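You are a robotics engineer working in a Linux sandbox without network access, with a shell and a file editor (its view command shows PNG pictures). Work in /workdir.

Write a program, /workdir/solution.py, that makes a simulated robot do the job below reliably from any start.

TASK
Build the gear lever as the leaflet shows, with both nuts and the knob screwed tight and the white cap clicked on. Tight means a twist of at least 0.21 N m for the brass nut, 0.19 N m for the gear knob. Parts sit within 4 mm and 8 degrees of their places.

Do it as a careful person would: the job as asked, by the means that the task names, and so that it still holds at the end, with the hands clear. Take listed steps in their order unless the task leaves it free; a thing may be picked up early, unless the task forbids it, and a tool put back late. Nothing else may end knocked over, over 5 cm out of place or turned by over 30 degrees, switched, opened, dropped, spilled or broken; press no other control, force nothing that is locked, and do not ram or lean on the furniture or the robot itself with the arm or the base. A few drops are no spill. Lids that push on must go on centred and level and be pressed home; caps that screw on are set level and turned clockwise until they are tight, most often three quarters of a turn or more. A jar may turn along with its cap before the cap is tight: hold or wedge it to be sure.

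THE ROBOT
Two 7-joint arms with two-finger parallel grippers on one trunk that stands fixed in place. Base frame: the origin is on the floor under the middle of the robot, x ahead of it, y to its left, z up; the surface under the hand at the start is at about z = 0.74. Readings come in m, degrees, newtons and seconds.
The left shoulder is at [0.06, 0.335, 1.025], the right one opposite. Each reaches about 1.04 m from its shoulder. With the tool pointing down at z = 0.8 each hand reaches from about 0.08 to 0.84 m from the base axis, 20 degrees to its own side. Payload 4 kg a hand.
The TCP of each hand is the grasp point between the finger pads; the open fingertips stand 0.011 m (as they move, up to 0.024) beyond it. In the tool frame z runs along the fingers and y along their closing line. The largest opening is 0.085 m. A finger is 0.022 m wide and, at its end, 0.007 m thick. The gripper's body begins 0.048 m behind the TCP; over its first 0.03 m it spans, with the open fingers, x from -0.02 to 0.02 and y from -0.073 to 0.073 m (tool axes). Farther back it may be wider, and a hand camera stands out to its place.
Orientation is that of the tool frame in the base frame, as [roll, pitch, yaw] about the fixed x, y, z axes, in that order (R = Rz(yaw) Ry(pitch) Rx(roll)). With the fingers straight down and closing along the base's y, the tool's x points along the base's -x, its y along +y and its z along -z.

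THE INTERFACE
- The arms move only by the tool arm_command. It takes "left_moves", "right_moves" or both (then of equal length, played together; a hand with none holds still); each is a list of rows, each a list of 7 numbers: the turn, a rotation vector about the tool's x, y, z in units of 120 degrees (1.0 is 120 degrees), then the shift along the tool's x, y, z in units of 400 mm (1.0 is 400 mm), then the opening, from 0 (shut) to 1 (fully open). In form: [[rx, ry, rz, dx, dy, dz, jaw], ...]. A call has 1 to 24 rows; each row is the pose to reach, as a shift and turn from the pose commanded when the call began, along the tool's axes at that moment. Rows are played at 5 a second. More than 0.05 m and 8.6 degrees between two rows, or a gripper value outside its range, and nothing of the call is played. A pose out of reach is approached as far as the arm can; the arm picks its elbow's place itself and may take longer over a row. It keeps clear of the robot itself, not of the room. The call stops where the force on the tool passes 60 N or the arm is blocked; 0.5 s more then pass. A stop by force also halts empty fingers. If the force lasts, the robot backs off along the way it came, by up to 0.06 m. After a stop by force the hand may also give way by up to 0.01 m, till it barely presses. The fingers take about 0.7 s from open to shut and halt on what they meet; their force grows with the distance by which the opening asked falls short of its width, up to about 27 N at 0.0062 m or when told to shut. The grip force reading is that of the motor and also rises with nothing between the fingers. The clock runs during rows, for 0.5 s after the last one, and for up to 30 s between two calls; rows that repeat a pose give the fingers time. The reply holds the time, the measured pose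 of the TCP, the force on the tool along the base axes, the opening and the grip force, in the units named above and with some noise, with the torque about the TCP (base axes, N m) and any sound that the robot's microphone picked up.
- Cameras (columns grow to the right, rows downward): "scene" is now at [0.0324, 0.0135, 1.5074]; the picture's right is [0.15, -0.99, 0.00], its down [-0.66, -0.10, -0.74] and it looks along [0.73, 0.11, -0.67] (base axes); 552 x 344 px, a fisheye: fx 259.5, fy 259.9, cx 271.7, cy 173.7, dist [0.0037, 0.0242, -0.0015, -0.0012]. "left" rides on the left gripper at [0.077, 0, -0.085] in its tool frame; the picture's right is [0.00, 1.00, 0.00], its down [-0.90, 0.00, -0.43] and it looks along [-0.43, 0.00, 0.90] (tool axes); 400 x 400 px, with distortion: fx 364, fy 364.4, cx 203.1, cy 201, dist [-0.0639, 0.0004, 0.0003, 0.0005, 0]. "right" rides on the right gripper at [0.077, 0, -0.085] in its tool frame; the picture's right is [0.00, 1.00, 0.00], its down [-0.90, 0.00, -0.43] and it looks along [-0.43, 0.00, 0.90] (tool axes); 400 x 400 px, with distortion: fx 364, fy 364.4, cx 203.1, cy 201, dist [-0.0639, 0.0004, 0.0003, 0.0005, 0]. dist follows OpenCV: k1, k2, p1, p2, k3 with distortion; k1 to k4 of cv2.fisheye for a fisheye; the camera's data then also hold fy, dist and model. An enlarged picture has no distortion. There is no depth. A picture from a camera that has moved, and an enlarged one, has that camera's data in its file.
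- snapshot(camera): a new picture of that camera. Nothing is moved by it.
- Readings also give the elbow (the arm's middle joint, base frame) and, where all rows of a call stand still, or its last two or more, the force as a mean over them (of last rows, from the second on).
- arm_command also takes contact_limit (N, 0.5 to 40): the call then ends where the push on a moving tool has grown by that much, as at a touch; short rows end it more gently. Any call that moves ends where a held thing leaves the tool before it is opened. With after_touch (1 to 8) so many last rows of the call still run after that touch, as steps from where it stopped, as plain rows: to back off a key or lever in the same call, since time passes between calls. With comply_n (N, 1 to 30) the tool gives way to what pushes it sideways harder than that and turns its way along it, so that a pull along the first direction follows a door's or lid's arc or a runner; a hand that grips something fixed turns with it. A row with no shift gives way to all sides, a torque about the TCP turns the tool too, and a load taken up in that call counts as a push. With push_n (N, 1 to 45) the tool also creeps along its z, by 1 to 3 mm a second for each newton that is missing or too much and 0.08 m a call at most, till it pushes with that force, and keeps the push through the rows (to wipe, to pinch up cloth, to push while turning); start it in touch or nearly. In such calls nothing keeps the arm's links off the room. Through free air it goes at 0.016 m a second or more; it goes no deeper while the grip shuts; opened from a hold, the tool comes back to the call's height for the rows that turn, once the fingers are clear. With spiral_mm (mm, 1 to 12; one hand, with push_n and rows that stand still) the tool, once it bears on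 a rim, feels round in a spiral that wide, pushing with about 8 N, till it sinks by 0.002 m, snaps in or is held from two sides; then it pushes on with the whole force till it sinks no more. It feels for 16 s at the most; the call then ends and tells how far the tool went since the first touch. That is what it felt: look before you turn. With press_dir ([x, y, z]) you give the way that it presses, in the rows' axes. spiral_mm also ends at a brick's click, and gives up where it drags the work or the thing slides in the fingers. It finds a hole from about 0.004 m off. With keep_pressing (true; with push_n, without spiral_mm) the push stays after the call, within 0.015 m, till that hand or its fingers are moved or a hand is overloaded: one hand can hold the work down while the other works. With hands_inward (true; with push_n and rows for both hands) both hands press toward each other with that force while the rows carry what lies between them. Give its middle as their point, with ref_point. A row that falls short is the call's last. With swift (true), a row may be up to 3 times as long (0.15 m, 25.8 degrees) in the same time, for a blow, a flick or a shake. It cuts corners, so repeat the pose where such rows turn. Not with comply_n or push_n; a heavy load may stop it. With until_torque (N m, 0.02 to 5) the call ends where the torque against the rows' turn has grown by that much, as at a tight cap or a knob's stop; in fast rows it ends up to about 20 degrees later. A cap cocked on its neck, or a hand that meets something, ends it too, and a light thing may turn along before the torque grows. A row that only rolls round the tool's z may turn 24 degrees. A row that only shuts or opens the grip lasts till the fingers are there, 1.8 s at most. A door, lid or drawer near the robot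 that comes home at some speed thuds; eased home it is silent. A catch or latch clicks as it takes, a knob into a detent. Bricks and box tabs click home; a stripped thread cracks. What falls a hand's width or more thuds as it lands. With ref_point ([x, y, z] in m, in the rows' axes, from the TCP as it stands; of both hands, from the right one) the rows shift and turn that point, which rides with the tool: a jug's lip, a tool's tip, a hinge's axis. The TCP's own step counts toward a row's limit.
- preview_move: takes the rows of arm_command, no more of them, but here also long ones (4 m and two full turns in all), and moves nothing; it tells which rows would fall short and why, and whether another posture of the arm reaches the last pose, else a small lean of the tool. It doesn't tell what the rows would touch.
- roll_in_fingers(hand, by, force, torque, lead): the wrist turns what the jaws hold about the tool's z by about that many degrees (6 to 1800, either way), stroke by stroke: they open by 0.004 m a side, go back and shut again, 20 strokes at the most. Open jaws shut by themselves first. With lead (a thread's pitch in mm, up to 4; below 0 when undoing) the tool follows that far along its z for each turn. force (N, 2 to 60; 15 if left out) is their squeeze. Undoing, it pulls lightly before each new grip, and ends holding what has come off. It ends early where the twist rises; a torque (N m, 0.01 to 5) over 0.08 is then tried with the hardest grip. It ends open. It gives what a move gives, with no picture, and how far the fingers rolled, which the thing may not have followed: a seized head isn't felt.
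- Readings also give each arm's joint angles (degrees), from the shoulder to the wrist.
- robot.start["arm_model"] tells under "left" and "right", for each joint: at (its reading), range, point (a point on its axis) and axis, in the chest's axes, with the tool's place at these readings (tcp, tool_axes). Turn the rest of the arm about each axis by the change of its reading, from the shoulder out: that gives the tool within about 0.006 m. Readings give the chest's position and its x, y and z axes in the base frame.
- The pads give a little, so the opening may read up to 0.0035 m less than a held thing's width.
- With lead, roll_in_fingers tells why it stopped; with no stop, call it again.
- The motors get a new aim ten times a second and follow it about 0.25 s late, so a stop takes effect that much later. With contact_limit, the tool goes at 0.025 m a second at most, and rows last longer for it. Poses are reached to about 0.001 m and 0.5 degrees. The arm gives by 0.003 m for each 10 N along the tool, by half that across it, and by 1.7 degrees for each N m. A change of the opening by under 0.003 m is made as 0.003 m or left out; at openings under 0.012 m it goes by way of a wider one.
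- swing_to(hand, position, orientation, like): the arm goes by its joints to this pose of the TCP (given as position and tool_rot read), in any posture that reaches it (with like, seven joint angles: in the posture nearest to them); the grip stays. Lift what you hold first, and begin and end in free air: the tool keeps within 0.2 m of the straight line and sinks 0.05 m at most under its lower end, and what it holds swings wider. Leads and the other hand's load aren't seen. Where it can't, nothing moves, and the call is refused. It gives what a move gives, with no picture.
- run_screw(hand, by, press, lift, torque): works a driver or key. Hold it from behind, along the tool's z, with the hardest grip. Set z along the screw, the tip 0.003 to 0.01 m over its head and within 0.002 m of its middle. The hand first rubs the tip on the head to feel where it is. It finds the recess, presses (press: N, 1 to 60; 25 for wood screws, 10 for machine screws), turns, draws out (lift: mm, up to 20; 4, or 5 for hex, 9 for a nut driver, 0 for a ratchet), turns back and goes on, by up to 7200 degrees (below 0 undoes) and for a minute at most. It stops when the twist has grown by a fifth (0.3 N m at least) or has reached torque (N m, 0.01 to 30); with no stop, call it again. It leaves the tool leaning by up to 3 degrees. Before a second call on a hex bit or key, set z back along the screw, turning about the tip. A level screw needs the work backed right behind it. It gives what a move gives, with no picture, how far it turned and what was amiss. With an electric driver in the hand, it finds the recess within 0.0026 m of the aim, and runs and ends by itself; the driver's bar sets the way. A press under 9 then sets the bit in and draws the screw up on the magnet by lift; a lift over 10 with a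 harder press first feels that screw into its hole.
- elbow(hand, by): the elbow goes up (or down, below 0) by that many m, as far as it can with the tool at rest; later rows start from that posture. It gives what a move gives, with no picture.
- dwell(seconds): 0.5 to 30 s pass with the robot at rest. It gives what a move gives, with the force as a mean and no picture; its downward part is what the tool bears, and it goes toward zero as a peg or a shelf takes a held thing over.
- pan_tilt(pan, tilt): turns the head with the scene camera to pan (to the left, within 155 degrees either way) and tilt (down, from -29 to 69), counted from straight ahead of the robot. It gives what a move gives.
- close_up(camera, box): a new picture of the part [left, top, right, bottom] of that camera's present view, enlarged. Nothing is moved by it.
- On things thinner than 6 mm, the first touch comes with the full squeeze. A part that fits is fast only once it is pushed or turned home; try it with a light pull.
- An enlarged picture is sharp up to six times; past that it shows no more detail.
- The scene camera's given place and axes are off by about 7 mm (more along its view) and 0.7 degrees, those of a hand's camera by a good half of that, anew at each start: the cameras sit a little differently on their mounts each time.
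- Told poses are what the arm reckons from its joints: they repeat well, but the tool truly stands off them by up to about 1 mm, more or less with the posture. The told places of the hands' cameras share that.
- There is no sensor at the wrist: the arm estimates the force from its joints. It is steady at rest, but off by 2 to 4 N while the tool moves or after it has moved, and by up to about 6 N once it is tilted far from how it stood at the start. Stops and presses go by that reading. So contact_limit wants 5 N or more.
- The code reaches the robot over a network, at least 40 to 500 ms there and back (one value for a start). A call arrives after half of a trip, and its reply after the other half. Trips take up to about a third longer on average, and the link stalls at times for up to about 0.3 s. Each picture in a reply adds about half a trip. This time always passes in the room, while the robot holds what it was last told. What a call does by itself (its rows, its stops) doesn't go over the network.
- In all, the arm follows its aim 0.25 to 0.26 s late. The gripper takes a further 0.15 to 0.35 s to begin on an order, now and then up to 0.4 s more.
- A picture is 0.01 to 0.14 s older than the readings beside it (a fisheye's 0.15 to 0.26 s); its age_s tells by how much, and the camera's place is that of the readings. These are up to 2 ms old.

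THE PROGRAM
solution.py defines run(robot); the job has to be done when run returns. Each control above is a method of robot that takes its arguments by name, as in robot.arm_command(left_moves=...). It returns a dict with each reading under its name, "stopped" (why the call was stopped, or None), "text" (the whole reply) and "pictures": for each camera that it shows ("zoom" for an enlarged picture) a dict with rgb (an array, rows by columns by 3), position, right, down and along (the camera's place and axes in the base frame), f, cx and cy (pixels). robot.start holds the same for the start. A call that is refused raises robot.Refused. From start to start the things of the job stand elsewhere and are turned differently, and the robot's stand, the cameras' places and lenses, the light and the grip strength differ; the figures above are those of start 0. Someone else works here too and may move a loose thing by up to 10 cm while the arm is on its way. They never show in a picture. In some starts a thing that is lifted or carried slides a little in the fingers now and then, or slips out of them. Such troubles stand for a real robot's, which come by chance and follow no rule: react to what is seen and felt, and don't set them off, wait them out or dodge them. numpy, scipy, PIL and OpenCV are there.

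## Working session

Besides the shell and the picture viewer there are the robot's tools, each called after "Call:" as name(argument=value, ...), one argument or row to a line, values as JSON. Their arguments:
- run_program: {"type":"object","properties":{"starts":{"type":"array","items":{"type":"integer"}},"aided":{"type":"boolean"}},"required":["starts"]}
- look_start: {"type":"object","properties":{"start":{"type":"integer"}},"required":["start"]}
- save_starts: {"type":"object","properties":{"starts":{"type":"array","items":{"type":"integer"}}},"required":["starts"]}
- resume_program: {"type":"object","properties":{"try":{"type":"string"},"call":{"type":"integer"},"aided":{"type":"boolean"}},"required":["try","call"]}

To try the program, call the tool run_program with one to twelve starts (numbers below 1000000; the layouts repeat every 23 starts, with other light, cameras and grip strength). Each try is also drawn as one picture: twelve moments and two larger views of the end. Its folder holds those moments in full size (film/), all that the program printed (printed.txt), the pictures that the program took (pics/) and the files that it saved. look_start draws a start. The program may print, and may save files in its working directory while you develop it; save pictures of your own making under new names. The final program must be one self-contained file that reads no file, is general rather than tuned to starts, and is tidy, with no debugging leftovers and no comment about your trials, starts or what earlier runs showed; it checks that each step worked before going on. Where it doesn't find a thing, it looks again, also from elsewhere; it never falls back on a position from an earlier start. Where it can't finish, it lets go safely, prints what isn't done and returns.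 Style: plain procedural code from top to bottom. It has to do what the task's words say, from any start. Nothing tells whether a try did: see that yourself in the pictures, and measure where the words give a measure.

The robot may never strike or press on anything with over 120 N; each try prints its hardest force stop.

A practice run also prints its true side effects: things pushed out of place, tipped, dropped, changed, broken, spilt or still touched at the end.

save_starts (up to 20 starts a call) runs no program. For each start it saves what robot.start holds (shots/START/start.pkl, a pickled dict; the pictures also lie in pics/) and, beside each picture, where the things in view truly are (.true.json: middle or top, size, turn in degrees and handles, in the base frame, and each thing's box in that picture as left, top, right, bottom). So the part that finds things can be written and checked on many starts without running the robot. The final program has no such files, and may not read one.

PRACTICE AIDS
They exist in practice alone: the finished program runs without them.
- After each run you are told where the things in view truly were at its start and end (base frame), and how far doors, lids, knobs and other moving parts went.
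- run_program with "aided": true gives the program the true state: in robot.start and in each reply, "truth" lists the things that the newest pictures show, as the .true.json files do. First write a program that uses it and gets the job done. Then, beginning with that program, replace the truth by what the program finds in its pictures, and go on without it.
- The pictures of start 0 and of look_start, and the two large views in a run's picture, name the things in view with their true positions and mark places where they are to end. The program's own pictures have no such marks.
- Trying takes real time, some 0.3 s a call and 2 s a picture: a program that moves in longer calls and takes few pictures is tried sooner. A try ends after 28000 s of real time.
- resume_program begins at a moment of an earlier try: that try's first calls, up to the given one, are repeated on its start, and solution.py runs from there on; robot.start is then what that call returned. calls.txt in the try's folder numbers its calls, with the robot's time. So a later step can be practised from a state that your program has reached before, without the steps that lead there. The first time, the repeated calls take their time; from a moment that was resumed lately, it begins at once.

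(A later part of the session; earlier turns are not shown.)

```bash
cd /workdir && cat dev.cfg && cat build.py && wc -l src/* && cat src/z_dev.py
```

```text
{'cap':1250,
 30:{'steps':[7],'nut':['slow','closing','tiltx','roll','off14']},
 3:{'steps':[7],'nut':['tilty','sidey','tiltx','off12','top']},
 2:{'steps':[0,1],'drop':{0:[(12,14,8,0)],1:[(6,12,4,0)]}},
 5:{'steps':[0,1],'drop':{1:[(22,4,4,0),(0,0,0,30)]}},
 8:{'steps':[0,1,2,3],'drop':{2:[(8,3,0,0)],3:[(-9,5,0,0)]}},
 10:{'steps':[4,5],'drop':{4:[(6,4,0,0)],5:[(-14,3,0,0)]}},
 9:{'steps':[0,1,4,5,6],'drop':{6:[(0,0,0,15),(12,0,0,0)]}},
 7:{'steps':[0,1,12,13],'drop':{12:[(7,3,0,0)],13:[(6,6,0,0)]}}}
import glob,sys
def text(): return ''.join(open(f).read() for f in sorted(glob.glob('/workdir/src/[a-y]_*.py')))
def load():
    open('/workdir/main.py','w').write(text())
if __name__=='__main__':
    load()
    tail=open('/workdir/src/'+sys.argv[1]).read() +'CFG='+open('/workdir/dev.cfg').read() if len(sys.argv)>1 else ''
    open('/workdir/solution.py','w').write(text()+tail)
    85 src/a_base.py
   202 src/b_shapes.py
   126 src/c_vision.py
   309 src/d_search.py
   172 src/e_room.py
   207 src/f_arm.py
   145 src/g_look.py
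   296 src/h_grip.py
   456 src/i_job.py
    31 src/z_collect.py
   133 src/z_dev.py
    33 src/z_exp.py
   173 src/z_nut.py
  2368 total


import pickle,time,sys,os,inspect,traceback
cv2.setNumThreads(1)
NAMES={'lever housing':'housing','gear lever':'lever','cream ball seat':'cream seat','blue ball seat':'blue seat','rubber cushion':'cushion','cover plate':'plate','cover spacer':'spacer','lever boot':'boot','reverse collar':'collar','collar spring':'spring','brass nut':'nut','gear knob':'knob','gate cap':'cap'}
DV={'calls':0,'truth':[],'pic':0,'log':None,'cpu':time.process_time()}
def log(*a):
    if DV['log'] is None: DV['log']=open('log.txt','a')
    print('%4d %4.0f'%(DV['calls'],S['now']['time_s']),*a,file=DV['log'],flush=True)
_print=print
def print(*a,**k):
    _print(*a,**k)
    if 'file' not in k: log('PRINT',*a)
def mm(v,d=1): return '['+' '.join('%.*f'%(d,x) for x in np.ravel(v)*1000)+']'
def true_of(name,point):
    c=[t for t in DV['truth'] if NAMES.get(t['name'])==name]
    return min(c,key=lambda t:np.linalg.norm(np.array(t['centre'])-point)) if c else None
def vs_truth(name,pose,frame=np.eye(4)):
    c=centre(name,pose); t=true_of(name,c)
    return 'err%s tilt %.1f/%s'%(mm((c-t['centre'])@frame[:3,:3]),lean(pose[:3,2]),t['tilt']) if t else 'tilt %.1f'%lean(pose[:3,2])
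def bare(vs): return [{k:v[k] for k in ('hand','rgb','f','centre','told','grippers','distance')} for v in vs]
def wrap(name,after=None,before=None):
    f=globals()[name]
    def g(*a,**k):
        if before: before(*a,**k)
        r=f(*a,**k)
        if after: after(r,*a,**k)
        return r
    globals()[name]=g
def spied(r,control,**a):
    DV['calls']+=1
    if S['now']['time_s']>DV['cfg'].get('cap',2600): raise KeyboardInterrupt
    if 'truth' in r and r.get('pictures'): DV['truth']=r['truth']
    heard=[l for l in r['text'].split('\n') if any(w in l.lower() for w in ('sound','heard','click','thud','crack','spiral','felt','sank'))]
    if 'until_torque' in a and not heard: return
    if r.get('stopped') or heard or control in('elbow','swing_to') or 'push_n' in a:
        hand='left' if 'left_moves' in a else 'right' if 'right_moves' in a else a.get('hand') or a.get('camera')
        log('   ',control,hand,{k:v for k,v in a.items() if k in('push_n','spiral_mm','contact_limit')},(r.get('stopped') or '')[:200],heard,mm(tool(hand)[:3,3]),r.get(hand+'_contact_force'))
wrap('call',spied)
def fitted(r,solids,pose,views,*a,**k):
    who=inspect.stack()[2].function
    if who=='<genexpr>': who=inspect.stack()[3].function
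    if who not in('measure_grip','take','find_housing','aim','shows','in_place','sight_tang') or (solids[0] is SHAPES['lever'][1]): return
    if who=='measure_grip' and inspect.stack()[2].frame.f_locals.get('i',0)>1 and r[1]<inspect.stack()[2].frame.f_locals['score']+0.03: return
    if not views: return log('  no views',who)
    name=next((n for n in SHAPES if SHAPES[n][0] is solids[0]),'?'); frame=tool(views[0]['hand']); top=UP*0.152 if who=='aim' and name=='lever' else middle_of(name)*(name!='housing')
    extra=vs_truth(name,r[0],frame) if name!='housing' else ''
    if name=='housing':
        t=true_of(name,r[0][:3,3]); extra='err%s yaw %.1f/%s'%(mm(r[0][:2,3]-t['centre'][:2]),heading(r[0]),t['yaw']) if t else ''
    DV['pic']+=1
    log('  fit%d'%DV['pic'],who,name,'%.2f'%r[1],'moved',mm((carried(r[0],top)-carried(pose,top))@frame[:3,:3]),(turn_vector(r[0]@inverse(pose))@frame[:3,:3]).round(1),extra)
    os.makedirs('fits',exist_ok=True)
    pickle.dump(dict(who=who,name=name,pose=pose,found=r,views=[dict(v,rgb=cv2.imencode('.png',v['rgb'])[1]) for v in bare(views)],tool=frame,mount=S['mount'],gains=S['gains'],built={tuple(k):v for k,v in S['built'].items()},housing=S['fixtures']['housing'],truth=DV['truth']),open('fits/%03d.pkl'%DV['pic'],'wb'))
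wrap('fit',fitted)
def refound(r,part,views):
    DV['pic']+=1; os.makedirs('fits',exist_ok=True)
    log('  fit%d'%DV['pic'],'refind',part[0],'%.2f'%r[0],len(views),'views at',mm(centre(part[0],r[1]),0),'moved',mm(centre(part[0],r[1])-centre(*part),0),vs_truth(part[0],r[1]))
    pickle.dump(dict(who='refind',name=part[0],pose=part[1],found=r[::-1],views=[dict(v,rgb=cv2.imencode('.png',v['rgb'])[1]) for v in bare(views)],mount=S['mount'],gains=S['gains'],fixtures=S['fixtures'],built={tuple(k):v for k,v in S['built'].items()},truth=DV['truth']),open('fits/%03d.pkl'%DV['pic'],'wb'))
wrap('refind',refound)
def stocked(r,views,wanted):
    log('stock',list(S['fixtures']),[(n,mm(centre(n,p),0)) for n,p in S['parts']],'missing',[n for n in set(wanted) if wanted.count(n)>[m for m,_ in S['parts']].count(n)],'cpu %.0f'%time.process_time())
    pickle.dump(dict(views=[dict(v,rgb=cv2.imencode('.png',v['rgb'])[1]) for v in bare(views)],wanted=wanted,mount=S['mount'],gains=S['gains'],fixtures=S['fixtures'],parts=S['parts'],built={tuple(k):v for k,v in S['built'].items()}),open('stock%d.pkl'%DV['calls'],'wb'))
wrap('take_stock',stocked)
wrap('calibrate',lambda r,h:log('calibrated',h,mm(S['mount'][h]),mm(S['fixtures']['housing'][:2,3])))
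wrap('take',lambda r,h,n,p,g,c,w:log('  took',n,'w %.1f'%(width(h)*1000),S['now'][h+'_gripper_force'],S['now'][h+'_contact_force']),lambda h,n,p,g,c,w:log(' take',h,n,'slant %.0f lean %.0f tip %.1f clearance %.0f'%(slant_of(g),lean(-(p@g)[:3,2]),carried(g,UP*fingertip(BANDS[n][2]))[2]*1000,c*1000)))
wrap('feel',lambda r,h,g,*a:log('  feel short %.1f'%(r*1000),'dz %.1f'%((tool(h)-g)[2,3]*1000)))
def tanged(r,h):
    p=inverse(S['fixtures']['housing'])@r; t=true_of('lever',r[:3,3]); th=true_of('housing',r[:3,3])
    log('  tang at',mm(p[:3,3]),'spin %.1f'%heading(p),'axis',(p[:2,2]*57.3).round(1),'true spin',(t['yaw']-th['yaw']) if t and th else '')
wrap('sight_tang',tanged)
wrap('seating',lambda r,h,s:log(' seating',h,'%.1f'%r[0]))
for n in('set_down','hand_over','tighten','click','search','peck','push_down'): wrap(n,None,lambda *a,n=n:log(' '+n))
wrap('lower',lambda r,h,s,g:log('  lowered',r,'foot',mm(carried(inverse(S['fixtures']['housing']),(tool(h)@S['held'][h][1])[:3,3])-[s.x,0,s.put_on]),S['now'][h+'_contact_force']))
def jawed(h,o):
    if inspect.stack()[2].function=='wring': DV['last']=(S['now']['stopped'],S['now'][h+'_torque'][2],tool(h),width(h),S['now'][h+'_contact_force'])
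wrap('jaws',None,jawed)
def wrung(r,h,n,start,ax,sweep,**o):
    st,tz,T,w,f=DV['last']; gone=(45-heading(T@inverse(start)))%360-45
    DV.setdefault('tws',[]).append('%s%s%.0f/%.2f'%('?' if o else '','*' if st else '',gone,tz-S['now'][h+'_torque'][2])+(' F%s'%f if np.abs(f).max()>7 else '')+(' w%.1f'%(w*1000) if abs(w-BANDS[n][2])>0.002 else ''))
    if st and 'torque grew' not in st: log('  stop:',st,'w',w,f)
wrap('wring',wrung)
def twists(*a):
    if DV.get('tws'): log('  twists',' '.join(DV.pop('tws')))
wrap('note_built',None,twists)
wrap('tighten',None,lambda s:DV.update(stops=0,strokes=0,inexp=False))
_arrive=arrive
def arrive(hand,poses):
    j=joints(hand)
    try: _arrive(hand,poses)
    except RuntimeError as e:
        m=inverse(poses[-1])@tool(hand); log('  ARRIVE',str(e)[:60],[f.function for f in inspect.stack()[1:6] if f.function!='g'],'miss',mm(m[:3,3],0),turn_vector(m).round(),'from',j,'to',joints(hand),'goal',mm(poses[-1][:3,3],0),poses[-1][:3,2].round(2),postures(hand,poses[-1:])); raise
wrap('go_to_work',lambda r,s,c,o,f:log('  work',r[0],'sweep',r[1],'lean %.0f'%lean(-r[2][:3,2]),joints(r[0])))
KEEP=('fixtures','parts','held','gains','opening','mount')
def dump(action,step=None):
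    if step is None: return
    log('STEP',STEPS.index(step),step.name,'cpu %.0f'%time.process_time())
    pickle.dump({k:S[k] for k in KEEP}|{'built':{STEPS.index(k):v for k,v in S['built'].items()},'step':STEPS.index(step),'calls':DV['calls']},open('state%d.pkl'%STEPS.index(step),'wb'))
    if STEPS.index(step)>DV['cfg'].get('last',99): raise KeyboardInterrupt
wrap('persist',None,dump)
_run=run
_persist=persist
def persist(action,*a):
    if a and STEPS.index(a[0]) not in DV['my'].get('steps',range(14)): return
    return _persist(action,*a)
def run(robot):
    try:
        cfg=DV['cfg']=CFG; DV['my']=cfg.get(int(os.getcwd().split('_start')[1].split('/')[0]),{})
        if robot.start['time_s']>1:
            import glob
            f=min(glob.glob(cfg['resume']),key=lambda f:f.split('_start')[1].split('/')[0]!=os.getcwd().split('_start')[1])
            begin(robot); D=pickle.load(open(f,'rb')); S.update({k:D[k] for k in KEEP}); DV['calls']=D['calls']
            for i,z in D['built'].items(): note_built(STEPS[i],z)
            for step in STEPS[D['step']:]: persist(build_in,step)
            clear_hands()
        else: _run(robot)
    except KeyboardInterrupt: pass
    except Exception: log(traceback.format_exc()); _print(traceback.format_exc()[-300:])
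    import resource
    log('END cpu %.0f'%time.process_time(),'MB',resource.getrusage(0).ru_maxrss//1000)
_lower=lower
def lower(hand,step,goal):
    todo=DV['my'].get('drop',{}).get(STEPS.index(step))
    if todo:
        dx,dy,dz,yaw=todo.pop(0); p=(tool(hand)@S['held'][hand][1])[:3,3]
        glide(hand,shift(S['fixtures']['housing'][:3,:3]@np.array([dx,dy,dz])/1000)@round_axis(tool(hand),p,yaw),0.02)
        jaws(hand,BANDS[step.name][2]+0.012); rise(hand,0.02)
        raise RuntimeError('TEST DROP')
    return _lower(hand,step,goal)
def found_fallen(r,name,views):
    DV['pic']+=1; os.makedirs('fits',exist_ok=True)
    log('  fit%d'%DV['pic'],'fallen',name,len(views),[('%.2f'%judged(name,p,views)[0],mm(carried(inverse(S['fixtures']['housing']),centre(name,p)),0),vs_truth(name,p)) for p in r])
    pickle.dump(dict(who='refind',name=name,pose=(r+[np.eye(4)])[0],found=((r+[np.eye(4)])[0],0),views=[dict(v,rgb=cv2.imencode('.png',v['rgb'])[1]) for v in bare(views)],mount=S['mount'],gains=S['gains'],fixtures=S['fixtures'],built={tuple(k):v for k,v in S['built'].items()},truth=DV['truth']),open('fits/%03d.pkl'%DV['pic'],'wb'))
wrap('fallen',found_fallen)
```

```bash
cd /workdir && cat src/f_arm.py
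```

```text
# ---------------------------------------------------------------- moving the arms

def call(control, **arguments):
    """Uses a control of the robot and keeps its readings."""
    try:
        reply = getattr(S['robot'], control)(**arguments)
    except S['robot'].Refused as refusal:
        raise RuntimeError(f'{control} was refused: {refusal}') from None
    if 'left_position' in reply:
        S['now'] = reply
    return reply


def tool(hand):
    T = shift(np.array(S['now'][hand + '_position']))
    T[:3, :3] = Rotation.from_euler('xyz', S['now'][hand + '_tool_rot'], degrees=True).as_matrix()
    return T


def width(hand):
    return S['now'][hand + '_width']


def joints(hand):
    return np.array(S['now'][hand + '_joint angles'])


def row(hand, step=np.eye(4), opening=None):
    """One row of arm_command; the jaws keep their last order unless a new opening is given."""
    if opening is not None:
        S['opening'][hand] = float(np.clip(opening, 0, FULL_OPENING))
    return [*(turn_vector(step) / 120).tolist(), *(step[:3, 3] / 0.4).tolist(), S['opening'][hand] / FULL_OPENING]


def command(hand, rows, **options):
    """Plays rows for one hand; gives why they were stopped, if they were."""
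    return call('arm_command', **{hand + '_moves': rows}, **options)['stopped']


def jaws(hand, opening):
    command(hand, [row(hand, opening=opening)])


def play(hand, poses, **options):
    """Leads the TCP through poses in as many calls as it takes; gives why it was stopped, if it was."""
    start = tool(hand)
    while poses:
        steps = [inverse(start) @ pose for pose in poses[:24]]
        count = next((i for i, step in enumerate(steps) if np.linalg.norm(turn_vector(step)) > 150), len(steps))
        stopped = command(hand, [row(hand, step) for step in steps[:count]], **options)
        if stopped:
            return stopped
        start, poses = poses[count - 1], poses[count:]
    return None


def roll_between(start, end):
    return heading(inverse(turn(swing(start[:3, 2], end[:3, 2])) @ start) @ end)


def between(start, end, roll, share):
    """A pose part of the way along a straight line; the tool's z swings the short way while the tool rolls about it."""
    attitude = turn(swing(start[:3, 2], end[:3, 2]), share) @ start @ turn('z', roll * share)
    return placed(attitude, (start + share * (end - start))[:3, 3])


def line(start, end, step=0.04, roll=None):
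    roll = roll_between(start, end) if roll is None else roll
    bend = np.linalg.norm(swing(start[:3, 2], end[:3, 2]))
    count = int(np.ceil(max(np.linalg.norm((end - start)[:3, 3]) / step, np.hypot(bend, roll) / 7.8, 1)))
    return [between(start, end, roll, (i + 1) / count) for i in range(count)]


def arrive(hand, poses):
    """Plays poses through free air and makes sure that the hand got to the last."""
    for _ in range(2):
        stopped = play(hand, poses + poses[-1:])
        if stopped:
            raise RuntimeError(f'the {hand} hand was stopped: {stopped}')
        miss = inverse(poses[-1]) @ tool(hand)
        off = max(np.linalg.norm(miss[:3, 3]) / 0.008, np.linalg.norm(turn_vector(miss)) / 4)
        if off < 1:
            return
        if off > 5:
            break
        poses = line(tool(hand), poses[-1], 0.02)
    raise RuntimeError(f'the {hand} hand fell short of its aim')


def glide(hand, goal, step=0.03):
    arrive(hand, line(tool(hand), goal, step))


def settle(hand, goal):
    """Glides to a pose and takes out what the arm lags behind it."""
    glide(hand, goal, 0.02)
    for _ in range(3):
        if np.linalg.norm((tool(hand) - goal)[:3, 3]) < 0.0003:
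            break
        play(hand, [goal] * 2)


def feel(hand, goal, force=10):
    """Goes slowly toward a pose till the push has grown by force; gives how far it stayed short."""
    stopped = play(hand, line(tool(hand), goal, 0.005), contact_limit=force)
    return np.linalg.norm((tool(hand) - goal)[:3, 3]) if stopped else 0.0


def within_reach(hand, pose):
    """The pose, drawn in level toward the shoulder if the arm is too short for it."""
    reach = pose[:3, 3] - LINKS[2] * pose[:3, 2] - SHOULDER * [1, SIDE[hand], 1]
    excess = np.hypot(*reach[:2]) - np.sqrt(max(0.715 ** 2 - reach[2] ** 2, 0.1))
    return shift(-max(excess, 0) * unit(reach * [1, 1, 0])) @ pose


def by_joints(hand, stations):
    """Tool poses from one station to the next, along which the arm's joints go evenly from posture to posture."""
    here, *angles = postures(hand, [tool(hand)] + stations)[1]
    angles[0] = joints(hand) + (angles[0] - here + 180) % 360 - 180
    poses = stations[:1]
    for first, last, station in zip(angles, angles[1:], stations[1:]):
        poses += [*tool_poses(hand, np.linspace(first, last, 2 + int(np.abs(last - first).max() / 25)))[1:-1], station]
    return [pose for a, b in zip(poses, poses[1:]) for pose in line(a, b)]


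def home(hand):
    return shift(0.5, 0.25 * SIDE[hand], 1.04) @ tool_down(0)


def ways_to(hand, goal):
    """Some ways to a goal, as lists of poses: up, then straight or by the joints or by way of home, and down."""
    start, ways = tool(hand), []
    for least in (0.0, *(max(start[2, 3], goal[2, 3]) + np.array([0, 0.04, 0.08, 0.13, 0.2]))):
        first, last = (within_reach(hand, shift(0, 0, least - pose[2, 3]) @ pose) if least > pose[2, 3] else pose for pose in (start, goal))
        across = line(first, last), by_joints(hand, [first, last]), by_joints(hand, [first, home(hand), last])
        ways += [line(start, first)[first is start:] + middle + line(last, goal)[last is goal:] for middle in across]
    return ways


def route(hand, goal):
    """The way to a goal that is shortest and easiest for the arm while it keeps clear of everything known, after its trouble."""
    ways, points, heights = ways_to(hand, goal), hand_points(hand), relief(hand=OTHER[hand])
    near, far = padded(heights, 4), padded(heights, 18)
    best = np.inf, 0.0, None
    for trouble, poses in sorted(zip(joint_strain(hand, ways), ways), key=lambda way: way[0] + len(way[1])):
        if trouble + len(poses) < best[0]:
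            dense = np.r_[poses, (np.array([tool(hand)] + poses[:-1]) + poses) / 2]
            dense = dense[np.abs(dense - tool(hand))[:, :2].max((1, 2)) > 0.002]
            trouble += 200 * (intrusion(near, dense, points) > 0).sum()
            best = min(best, (trouble + len(poses) + 6 * (intrusion(far, dense, points) > 0).sum(), trouble, poses), key=lambda way: way[0])
    return best[1:]


def raise_elbow(hand):
    """Brings the elbow back up where it has rolled aside."""
    for _ in range(2):
        (degrees,), (below,) = elbow_sag(chain(joints(hand)[None])[1])
        if degrees > 22:
            call('elbow', hand=hand, by=min(0.35, float(below * (1 - (9 / degrees) ** 2))))


def untangle(hand):
    """If the arm has come into an odd posture, takes it home; where it is still odd there, it swings to a plain one."""
    for swinging in (False, True):
        plain = postures(hand, [tool(hand), home(hand)])[1]
        if np.abs((joints(hand) - plain[0] + 180) % 360 - 180).max() < 70:
            return
        if not swinging:
            play(hand, route(hand, home(hand))[1])
        elif tool(hand)[2, 3] > 0.95:
            with suppress(RuntimeError):
                call('swing_to', hand=hand, position=home(hand)[:3, 3].tolist(), orientation=[180.0, 0.0, 0.0], like=plain[1].tolist())


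def reach_for(hand, goal, tolerated=np.inf):
    raise_elbow(hand)
    untangle(hand)
    trouble, poses = route(hand, goal)
    if trouble > tolerated:
        raise RuntimeError(f'the {hand} hand has no good way')
    arrive(hand, poses)
    raise_elbow(hand)


def park(hand, tolerated=np.inf):
    """Takes a hand out to its own side, where the other one cannot meet it."""
    goal = shift(0.42, 0.03 + 0.43 * SIDE[hand], 1.02) @ tool_down(20 * SIDE[hand])
    if np.linalg.norm((tool(hand) - goal)[:3, 3]) > 0.02:
        reach_for(hand, goal, tolerated)


def make_way(hand):
    """Parks the other hand unless that holds something. If it cannot get out past this one, this one goes first."""
    if OTHER[hand] not in S['held']:
        try:
            park(OTHER[hand], 40)
        except RuntimeError:
            with suppress(RuntimeError):
                park(hand, 40)
            park(OTHER[hand])


def travel(hand, goal):
    make_way(hand)
    reach_for(hand, goal)
```

```bash
cd /workdir && cat src/g_look.py src/h_grip.py
```

```text
# ---------------------------------------------------------------- looking

def zoom(hand, box):
    """A view of a part of a hand camera's field."""
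    picture = call('close_up', camera=hand, box=[int(edge) for edge in box])['pictures']['zoom']
    return {'hand': hand, 'rgb': picture['rgb'], 'f': picture['f'], 'centre': np.array([picture['cx'], picture['cy']]),
            'told': told_camera(picture), 'grippers': [(tool(side), width(side)) for side in SIDE]}


def look(hand, target, size):
    """An enlarged view, about size wide, of a point that the hand's camera faces."""
    x, y, z = carried(inverse(camera({'hand': hand, 'told': tool(hand) @ LENS})), target)
    half = np.clip(182 * size / z, 34, 200)
    u, v = np.clip(200 + 364 * np.array([x, y]) / z * (1 - 0.064 * (x * x + y * y) / z ** 2), half, 400 - half)
    return zoom(hand, [u - half, v - half, u + half, v + half]) | {'distance': z}


def overview(hand):
    """The whole field of a hand's camera at twice its sharpness, joined from four enlarged views."""
    quarters = [zoom(hand, [u, v, u + 210, v + 210]) for v in (0, 190) for u in (0, 190)]
    joined, filled = np.zeros((756, 756, 3), np.float32), np.zeros((756, 756), bool)
    for quarter in quarters:
        scale = quarters[0]['f'] / quarter['f']
        warp = np.c_[scale * np.eye(2), 378 - scale * quarter['centre']]
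        new = cv2.warpAffine(quarter['rgb'], warp, (756, 756), borderMode=cv2.BORDER_REPLICATE).astype(np.float32)
        own = cv2.warpAffine(np.ones(quarter['rgb'].shape[:2], np.uint8), warp, (756, 756), flags=cv2.INTER_NEAREST) > 0
        if (own & filled).any():
            new *= joined[own & filled].mean() / new[own & filled].mean()
        joined[own | ~filled] = new[own | ~filled]
        filled |= own
    return quarters[0] | {'rgb': np.clip(joined, 0, 255).astype(np.uint8), 'centre': np.array([378.0, 378.0]), 'distance': 0.45}


def survey(hand, nearer=0.0):
    """Overviews of a hand's side of the table."""
    views = []
    for x, y in ((0.68, 0.42), (0.59, 0.3), (0.68, 0.17), (0.59, 0.04)):
        attitude = tool_down(0, 25.5)
        station = np.array([x - nearer, y * SIDE[hand], TABLE + 0.45])
        travel(hand, placed(attitude, station - attitude[:3, :3] @ LENS[:3, 3]))
        views.append(overview(hand))
    return views


def sight_from(azimuth, slant):
    return (turn('z', azimuth) @ turn('y', slant))[:3, 2]


def toward_shoulder(hand, point):
    return np.degrees(np.arctan2(SHOULDER[1] * SIDE[hand] - point[1], SHOULDER[0] - point[0]))


def open_first(sights, points, without=None):
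    """The sights, with those last along which known things hide some of these points."""
    heights = relief(without)
    rays = points[:, None] + np.array(sights)[:, None, None] * np.arange(0.008, 0.2, 0.002)[:, None]
    hidden = ((heights[map_cells(rays)] > rays[..., 2]).sum(2) > 3).mean(1)
    return [sights[i] for i in np.argsort(np.maximum(hidden, 0.15), kind='stable')]


def look_round(hand, target, size, sights, many):
    """Views of a point along the first few sights that are within the hand's reach; these are used up."""
    make_way(hand)
    views, clear = [], padded(relief(hand=OTHER[hand]), 22)
    ranges = np.repeat(max(0.26 if S['held'] else 0.2, 1.4 * size) + np.array([0, 0.05, 0.12]), 12)
    while sights and len(views) < many:
        sight = sights.pop(0)
        poses = [shift(target + sight * distance) @ turn(swing(UP, -sight)) @ turn('z', 30 * i) @ inverse(LENS) for i, distance in enumerate(ranges)]
        cost, angles = postures(hand, poses)
        cost += 15 * ranges + np.abs(angles - joints(hand)).max(1) / 100 + ((angles[:, [4, 6]] / [100, 160]) ** 2).sum(1)
        cost += 100 * (intrusion(clear, poses, hand_points(hand)) > 0) + 100 * (arm_gap(hand, chain(angles)[1]) < 0.17)
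        if cost.min() < 11:
            with suppress(RuntimeError):
                reach_for(hand, poses[cost.argmin()], 20)
                views.append(look(hand, target, size))
    return views


def calibrate(hand):
    """Measures how a hand's camera sits on its mount, from views of the housing with the wrist turned."""
    pose, views = S['fixtures']['housing'], []
    target = pose[:3, 3] + UP * 0.05
    for roll, tilt, distance in ((0, 35, 0.22), (-100, 20, 0.27), (100, 20, 0.27), (0, 50, 0.4)):
        attitude = tool_down(toward_shoulder(hand, target) + 180, tilt) @ turn('z', roll * SIDE[hand])
        travel(hand, within_reach(hand, placed(attitude, target - carried(attitude @ LENS, UP * distance))))
        views.append(look(hand, target, 0.2))
    for reach in (10.0, 3.0):
        pose, score = fit(SHAPES['housing'], pose, views, (10, 10, 0.02, 0.01, 0.01, 5), reach, mount=hand)
    if score < 0.3:
        S['mount'][hand] = np.zeros(6)
        del S['fixtures']['housing']
        raise RuntimeError('the housing is not where it seemed to be')
    S['fixtures']['housing'] = pose


def nearer_hand(point):
    return 'left' if point[1] > 0 else 'right'


def sharpened(name, guess, views):
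    """The pose close to a guess at which a part's contours best meet edges."""
    middle = centre(name, guess)
    attitudes = [turn(way, 1.5 if name in KEYED else 7) @ shift(-middle) @ guess for way in np.mgrid[-1:2, -1:2, -1:2].reshape(3, -1).T]
    return (guesses(name, attitudes, middle + 0.0013 * np.mgrid[-3:4, -3:4, -3:4].reshape(3, -1).T, views, 0.0008, 1) + [guess])[0]


def refind(part, views):
    """The best score and pose of a loose part that lies near its last known place, in any attitude."""
    name, (x, y, _) = part[0], centre(*part)
    reach = 0.048 if name == 'lever' else 0.018
    poses = candidates(name, free_spots((x - reach, y - reach), (x + reach, y + reach)), views, 6) + [part[1]]
    offers = [judged(name, pose, views) for pose in poses]
    for _ in range(3):
        offers = sorted(offers + [judged(name, sharpened(name, pose, views), views, 1.0) for pose in poses], key=lambda offer: -offer[0])
        poses = [pose for _, pose in offers[:3]]
    return offers[0][0], tidied(name, offers[0][1])


def close_look(part):
    """The score and pose of a loose part from close by; one that shows poorly is looked at from more sides."""
    name, target = part[0], centre(*part)
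    hand, size = nearer_hand(target), 0.19 if name in KEYED else 0.09
    sights = [sight_from(toward_shoulder(hand, target) + side, slant) for side, slant in
              ((-65, 38), (0, 12), (65, 38), (0, 42), (-30, 30), (30, 30), (-120, 22), (120, 22), (-90, 20), (90, 20), (0, 25))]
    sights = open_first(sights, np.maximum(carried(part[1], flesh(name)), [0, -9, target[2]]), part)
    S['opening'][hand] = FULL_OPENING
    views = look_round(hand, target, size, sights, 3)
    score, pose = refind(part, views)
    if 0.15 < score < 0.48:
        score, pose = refind((name, pose), views + look_round(hand, centre(name, pose), size, sights, 3))
    return score, pose


def tidied(name, pose):
    """A part's pose with its y level if it is round, and flat on the table, a board or its rails if it nearly is."""
    if name in TWO_WAY and pose[2, 2] < 0:
        pose = flipped(name, pose)
    if name != 'plate':
        pose = placed(turn('z', np.degrees(np.arctan2(pose[1, 2], pose[0, 2]))) @ turn('y', lean(pose[:3, 2])), pose[:3, 3])
    floor = min(TABLE + np.array([0, 0.01, 0.018]), key=lambda z: abs(z - pose[2, 3]))
    if lean(pose[:3, 2]) < 3.5 and abs(floor - pose[2, 3]) < 0.003:
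        pose = placed(turn('z', heading(pose)), np.r_[centre(name, pose)[:2], floor])
    return pose


# ---------------------------------------------------------------- choosing grips

# A step of the leaflet, in m: the part and its place along the housing; the height of its foot when it is seated, when
# it is just put on and when it is clear of its guide; and how far it may be left to slide down by itself.
Step = namedtuple('Step', 'name x seated put_on clear slide')
STEPS = [Step(name, *np.array(sizes) / 1000) for name, *sizes in (
    ('cream seat', 0, 38, 38, 46, 0), ('lever', 0, 16, 16, 60, 0), ('blue seat', 0, 55, 55, 173, 55), ('cushion', 0, 72, 72, 173, 55),
    ('spacer', -54, 45, 45, 109, 20), ('spacer', 54, 45, 45, 109, 20), ('plate', 0, 82, 82, 173, 13),
    ('nut', -54, 88, 95.3, 109, 0), ('nut', 54, 88, 95.3, 109, 0), ('boot', 0, 88, 88, 173, 20), ('collar', 0, 120, 120, 173, 20),
    ('spring', 0, 136, 136, 173, 15), ('knob', 0, 155, 164, 173, 0), ('cap', 0, 189, 189, 200, 0))]
# The widest band of each part, where it is gripped: from and to which height it runs, and its width.
BANDS = {name: np.array(sizes) / 1000 for name, *sizes in (
    ('cream seat', 1, 16, 40), ('lever', 58, 138, 11.6), ('blue seat', 1, 16, 40), ('cushion', 1, 8, 38), ('spacer', 1, 36, 16),
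    ('plate', 6, 17, 30), ('nut', 4.7, 14.3, 28), ('boot', 1, 9, 48), ('collar', 12.6, 15.4, 34), ('spring', 0, 18, 17),
    ('knob', 20, 26, 43), ('cap', 0, 9.7, 30))}
# Degrees that a part is turned as it is put in: till the tang meets its slot, or to start the thread.
SWEEPS = {'lever': 180, 'nut': 30, 'knob': 45}
# For the parts that are screwed on: the opening asked of the fingers, and the twist (N m) that counts as tight.
SQUEEZE = {'nut': 0.0, 'knob': 0.0385}
TIGHT = {'nut': 0.23, 'knob': 0.28}
# Degrees that both threads run.
THREAD = 6 * 360
TURNS = np.array([turn('z', -15 * i) for i in range(24)])
# What it costs to set a part down and grip it anew, and to pass it to the other hand.
SET_DOWN, HAND_OVER = 13.0, 26.0


def slant_of(grip):
    """Degrees between a part's axis and the gripper's; a grip is the tool's pose in the part's frame."""
    return lean(-grip[:3, 2])


def grips(name, aside=0.0):
    """Grips that pinch a part's band this far off the pads' middle, each after its cost: that of scant contact, or of a long part's pull."""
    if ('grips', name, aside) not in S:
        low, high, across = BANDS[name]
        tip, band, found = fingertip(across), UP * np.linspace(low, high, 60)[:, None], []
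        for height in np.linspace(low, high, 2 + max(1, round((high - low) / 0.014)))[1:-1]:
            for slant in (-7.5, 7.5, *range(-165, 181, 15)):
                for bite in (-0.002, 0.0, 0.002, 0.004, 0.006, 0.009):
                    grip = shift(0, 0, height) @ tool_down(0, slant) @ shift(aside, 0, bite - tip)
                    x, _, z = carried(inverse(grip), band).T
                    contact = [((abs(x) < 0.011 - slip) & (z < tip - slip) & (z > tip - 0.0375)).mean() * (high - low) for slip in (0.001, 0.003)]
                    gap = gap_to_gripper(across + 0.01, [inverse(grip)], skin_of(SHAPES[name][-1 if name == 'plate' else 0:]))[0]
                    if contact[0] > 0.0015 and gap > 0.003:
                        pull = abs(height - 0.065) / 0.015 * (abs(slant) > 30) + 0.08 / contact[0] if name == 'lever' else 0.0
                        found.append((sum(0.008 / (length + 0.002) for length in contact) + pull, grip))
        S['grips', name, aside] = found
    return S['grips', name, aside]


def open_points(name, clearance):
    """Points on the gripper opened round a part, but as far ahead as its fingers reach when they are shut on it."""
    across = BANDS[name][2]
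    return gripper_points(across + 2 * clearance) + UP * (fingertip(across) - fingertip(across + 2 * clearance))


def place_of(step, foot):
    return S['fixtures']['housing'] @ shift(step.x, 0, foot)


def lookout(pose):
    """A pose from which the camera sees past what the hand holds onto the spot under the given pose."""
    return shift(UP * 0.02 - 0.035 * unit(pose[:3, 0] * [1, 1, 0])) @ pose


def turn_costs(hand, step, foot, grip, sweep, rooms):
    """For each of TURNS of a grip round a part's place: the cost of working there and on clockwise by sweep.

    rooms: a map that the gripper has to clear and a wider one that it had better clear."""
    poses = place_of(step, foot) @ TURNS @ grip
    raised = shift(0, 0, step.clear - foot) @ poses
    near, far = (intrusion(room, poses, open_points(step.name, 0.005)) for room in rooms)
    cost = np.maximum(postures(hand, poses)[0], postures(hand, raised)[0]) + 100 * (near > step.slide) + 30 * np.maximum(near, 0)
    cost += 2 * (far > max(near.min() + 0.012, step.slide)) + slant_of(grip) / (3.0 if sweep else 4.0)
    sight = np.minimum(postures(hand, [lookout(pose) for pose in raised])[0], 4)
    return np.max([np.roll(cost, -i) for i in range(sweep // 15 + 1)], 0) + sight


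def detour(name, grip):
    """The cost of getting on with a grip that doesn't serve to put the part in."""
    if name != 'lever' and slant_of(grip) < 53 and carried(grip, open_points(name, 0.005))[:, 2].min() > -0.002:
        return SET_DOWN + slant_of(grip) / 30
    return HAND_OVER + 100 * (slant_of(grip) < 70)


def onward_costs(hand, step, rooms, aside=0.0):
    """All grips round a part, and for each the cost of getting the part to its place with this hand."""
    costs = []
    for cost, grip in grips(step.name, aside):
        direct = np.full(len(TURNS), np.inf)
        if slant_of(grip) < 35:
            direct = turn_costs(hand, step, step.put_on, grip, SWEEPS.get(step.name, 0), rooms)
            direct = np.minimum(direct, np.roll(direct, len(TURNS) // 2) if step.name == 'plate' else direct.min())
        costs.append(cost + np.minimum(direct, detour(step.name, grip)))
    return np.concatenate([TURNS @ grip for _, grip in grips(step.name, aside)]), np.concatenate(costs)


def choose_pick(part, step, aside):
    """The best way to pick up a loose part: its cost, the hand, the part's pose, the grip and the fingers' clearance."""
    name, pose = part
    others, heights = relief(part), relief()
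    rooms = padded(others, 3), padded(others, 8)
    offers = {hand: onward_costs(hand, step, rooms, aside) for hand in SIDE}
    every_grip = offers['left'][0]
    best = 100.0, None, None, None, None
    for pose in (pose, flipped(name, pose))[:1 + (name in TWO_WAY)]:
        poses = pose @ every_grip
        tilt = lean(-poses[:, :3, 2])
        usable = np.flatnonzero((tilt < 80) & (np.abs(poses[:, 2, 1]) < 0.55))
        poses = poses[usable]
        costs = np.array([offers[hand][1][usable] + np.maximum(*(postures(hand, shift(0, 0, z) @ poses)[0] for z in (0, 0.06)))
                          for hand in SIDE]) + (tilt[usable] / 35) ** 2 + 6 * np.abs(poses[:, 2, 1]) + 800 * abs(aside)
        costs += [tried_before(hand, poses) for hand in SIDE]
        for clearance, margin, penalty in ((0.009, 5, 0), (0.007, 3, 1), (0.005, 2, 3), (0.004, 1, 6), (0.003, 0, 14), (0.003, -2, 30), (0.002, -4, 50)):
            room, order = padded(heights, margin), np.argsort(costs.min(0))
            for batch in np.array_split(order, len(order) // 100 + 1):
                batch = batch[costs[:, batch].min(0) + penalty < best[0]]
                clear = batch[intrusion(room, poses[batch], open_points(name, clearance)) < 0] if len(batch) else batch
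                if len(clear):
                    i = clear[0]
                    best = costs[:, i].min() + penalty, list(SIDE)[costs[:, i].argmin()], pose, every_grip[usable[i]], clearance
    return best


def tried_before(hand, poses):
    """A cost for tool poses that are like those at which this hand failed to grip."""
    cost = np.zeros(len(poses))
    for side, pose in S['failed']:
        alike = (np.abs(poses[:, :3, 1] @ pose[:3, 1]) > 0.9) & (np.linalg.norm(poses[:, :3, 3] - pose[:3, 3], axis=1) < 0.015)
        cost += 6 * alike * (side == hand)
    return cost


# ---------------------------------------------------------------- picking up and passing on

def holds(hand, name):
    """Whether the fingers stand as far apart as this part's band keeps them; the boot gives way."""
    return -0.004 - 0.007 * (name == 'boot') < width(hand) - BANDS[name][2] < 0.003


def rise(hand, by):
    glide(hand, shift(0, 0, by) @ tool(hand), 0.02)


def part_views(hand, name, pose):
    """Sharp views of a part in front of a hand."""
    focus = carried(pose, UP * 0.04) if name == 'lever' else centre(name, pose)
    return [look(hand, focus, 0.075)] + [look(hand, centre(name, pose), 0.19) for _ in range(name in KEYED)]


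def pinched(name, grip):
    """The point of a part's axis that lies between the pads."""
    low, high, across = BANDS[name]
    return UP * np.clip(carried(grip, UP * (fingertip(across) - 0.006))[2], low, high)


def body(name):
    """A part's solids as they are matched with pictures: without the lever's tang, whose spin is not known."""
    return SHAPES[name][:1 if name == 'lever' else None]


def measure_grip(hand):
    """Makes sure that a hand still holds its part, and measures how that sits in the fingers; gives how well it shows.

    The farther it would have slid, the better it has to show there. The boot is too squashed to tell."""
    name, held = S['held'][hand]
    if not holds(hand, name):
        raise RuntimeError(f'the {name} slipped out of the fingers')
    guess, pivot = tool(hand) @ held, pinched(name, inverse(held))
    views = part_views(hand, name, guess)
    pose, score = fit(body(name), guess, views, (2, 1, 0.1, 0.3, 0.3, 2), 1.5, tool(hand), pivot)
    slides = [(0, 0, 0), (0, 0, 0.004)] + [(tilt, x, z) for tilt in (0, -8, 8, -20, 20, -40, 40) for x in (0, -0.005, 0.005) for z in (0, 0.008)]
    best = score + 0.02
    for i, (tilt, x, z) in enumerate(slides * (name != 'boot')):
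        if i < 2 or score < 0.5:
            slid = shift(tool(hand)[:3, :3] @ [x, 0, z]) @ guess @ shift(pivot) @ turn(held[1, :3], tilt) @ shift(-pivot)
            slid, shown = fit(body(name), slid, views, (5, 1, 5, 2, 15, 5), 5.0 if i == 1 else 2.0, tool(hand), pivot)
            doubt = 14 * np.linalg.norm(carried(slid - guess, pivot)) + np.linalg.norm(swing(guess[:3, 2], slid[:3, 2])) / 250
            if shown - doubt > best:
                pose, score, best = slid, shown, shown - doubt
    S['held'][hand] = name, inverse(tool(hand)) @ pose
    return 1.0 if name == 'boot' else score


def take(hand, name, pose, grip, clearance, way):
    """Looks at a part, comes at it along a way and shuts the fingers on it; backs off where that fails."""
    across = BANDS[name][2]
    back = max(0.05, 0.035 + ((carried(pose, skin_of(SHAPES[name])) - carried(pose, pinched(name, grip))) @ -way).max() * (slant_of(grip) < 35))
    S['opening'][hand] = across + 2 * clearance
    travel(hand, within_reach(hand, shift(-back * way) @ pose @ grip))
    pose, score = fit(body(name), pose, part_views(hand, name, pose), (4, 4, 0.1, 1, 1, 2), 3.0, pivot=pinched(name, grip))
    goal = pose @ grip
    if score < 0.32 - 0.05 * S['troubles']:
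        S['failed'].append((hand, goal))
        raise RuntimeError(f'the {name} is no longer where it was')
    settle(hand, shift((0.02 - back) * way) @ goal)
    short = feel(hand, goal)
    if short < 0.004:
        if short:
            glide(hand, shift(-0.001 * way) @ tool(hand))
        jaws(hand, 0.0)
    if short >= 0.004 or not holds(hand, name):
        S['failed'].append((hand, goal))
        jaws(hand, across + 2 * clearance)
        glide(hand, shift(-back * way) @ goal, 0.02)
        raise RuntimeError(f'the fingers missed the {name}')
    S['held'][hand] = name, inverse(tool(hand)) @ pose
    S['strength'] = S['now'][hand + '_gripper_force']


def pick_up(part, step):
    """Picks up a loose part, off the pads' middle if it is hemmed in. If there is no room at all, its neighbours are in doubt."""
    offers = [choose_pick(part, step, 0.0)]
    if offers[0][0] > 25 and part[0] != 'lever':
        offers += [choose_pick(part, step, aside) for aside in (-0.006, 0.006)]
    _, hand, pose, grip, clearance = min(offers, key=lambda offer: offer[0])
    if hand is None:
        S['parts'] = [other for other in S['parts'] if other is part or np.linalg.norm(centre(*other) - centre(*part)) > 0.06]
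        raise RuntimeError(f'there is no room to grip the {part[0]}')
    closing = (pose @ grip)[:3, 1]
    take(hand, part[0], pose, grip, clearance, unit(closing * closing[2] - UP))
    S['parts'] = [other for other in S['parts'] if other is not part]
    rise(hand, max(0.045, intrusion(padded(relief(), 7), [pose], skin_of(SHAPES[part[0]]))[0]))


def let_go(hand, clearance=0.005):
    name, held = S['held'].pop(hand)
    jaws(hand, BANDS[name][2] + 2 * clearance)
    return name, tool(hand) @ held


def set_down(hand, attitude=np.eye(4)):
    """Stands a held part on the free table in front of the boards, where either hand can reach it."""
    name, held = S['held'][hand]
    attitude = placed(attitude, np.zeros(3)) @ shift(-middle_of(name))
    skin = carried(attitude, skin_of(SHAPES[name]))
    spots = grid((0.36, -0.12), (0.47, 0.13), 0.04, TABLE - skin[:, 2].min())
    poses = np.concatenate([shift(spot) @ TURNS[::2] @ attitude @ inverse(held) for spot in spots])
    points, heights = hand_points(hand), relief()
    lowest = intrusion(heights, poses, open_points(name, 0.005)) + 0.001
    cost, angles = postures(hand, poses)
    cost += postures(hand, shift(0, 0, 0.07) @ poses)[0] + np.abs(angles - joints(hand)).max(1) / 100 + 300 * np.maximum(lowest, 0)
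    cost += np.repeat(10 * np.linalg.norm(spots[:, :2] - [0.42, 0], axis=1) + 50 * (padded(heights, 60)[map_cells(spots)] > TABLE + 0.061), 12)
    cost += 100 * np.maximum(0, intrusion(padded(heights, 15), poses, points) - 0.02)
    goal = shift(0, 0, max(-0.001, lowest[cost.argmin()])) @ poses[cost.argmin()]
    travel(hand, shift(0, 0, 0.025) @ goal)
    feel(hand, goal, 8)
    S['parts'].insert(0, let_go(hand))
    rise(hand, 0.06)


def choose_meeting(giver, step):
    """How to pass a part on: the giver's tool pose, and the taker's grip."""
    taker, (name, held), heights = OTHER[giver], S['held'][giver], relief()
    offers, costs = onward_costs(taker, step, (padded(heights, 3), padded(heights, 8)))
    order = np.argsort(costs)[:(costs < 100).sum()]
    options = []
    for batch in np.array_split(order, len(order) // 48 + 1):
        gaps = np.minimum(*(gap_to_gripper(BANDS[name][2] + 0.01, held @ offers[batch], open_points(name, c)[::2]) for c in (0, 0.007)))
        gaps = np.maximum(gaps, np.minimum(0.003, gap_to_gripper(BANDS[name][2], held @ offers[batch], open_points(name, 0)[::2])))
        options += [(costs[i] + 0.02 / gap, offers[i]) for i, gap in zip(batch, gaps) if gap > 0.002]
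        if len(options) > 60:
            break
    attitudes = np.concatenate([turn('z', azimuth) @ turn('y', tilt) @ TURNS for tilt in (0, 30, 60, 90) for azimuth in range(0, 360, 45 if tilt else 360)])
    stands = shift(0.44, 0.0, 0.96) @ attitudes @ shift(-pinched(name, inverse(held)))
    room, away = padded(heights, 20), shift(0, 0, -0.12)
    given = stands @ inverse(held)
    strain = postures(giver, given)[0] + postures(giver, given @ away)[0] + lean(stands[:, :3, 2]) / (10 if name == 'lever' else 60)
    strain += 12 * np.maximum(given[:, 2, 2] + 0.2, 0)
    stands, given, strain = (v[np.argsort(strain)[:150]] for v in (stands, given, strain))
    strain += 100 * (intrusion(room, given, hand_points(giver)) > 0)
    best = (100.0,)
    for cost, grip in options:
        taken = stands @ grip
        total = cost + strain + postures(taker, taken)[0] + postures(taker, taken @ away)[0] + 100 * (taken[:, 2, 2] > 0.01)
        total += np.maximum(0, 10 * SIDE[taker] * taken[:, 1, 2]) + np.maximum(0, 10 * SIDE[giver] * given[:, 1, 2])
        if total.min() < best[0]:
            best = total.min(), given[total.argmin()], grip
    if len(best) == 1:
        raise RuntimeError(f'there is no way to pass the {name} on')
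    return best[1:]


def hand_over(giver, step):
    taker = OTHER[giver]
    given, grip = choose_meeting(giver, step)
    travel(giver, given)
    measure_grip(giver)
    name, held = S['held'][giver]
    pose = tool(giver) @ held
    take(taker, name, pose, grip, 0.007, (pose @ grip)[:3, 2])
    let_go(giver)
    glide(giver, tool(giver) @ shift(0, 0, -0.12), 0.02)
```

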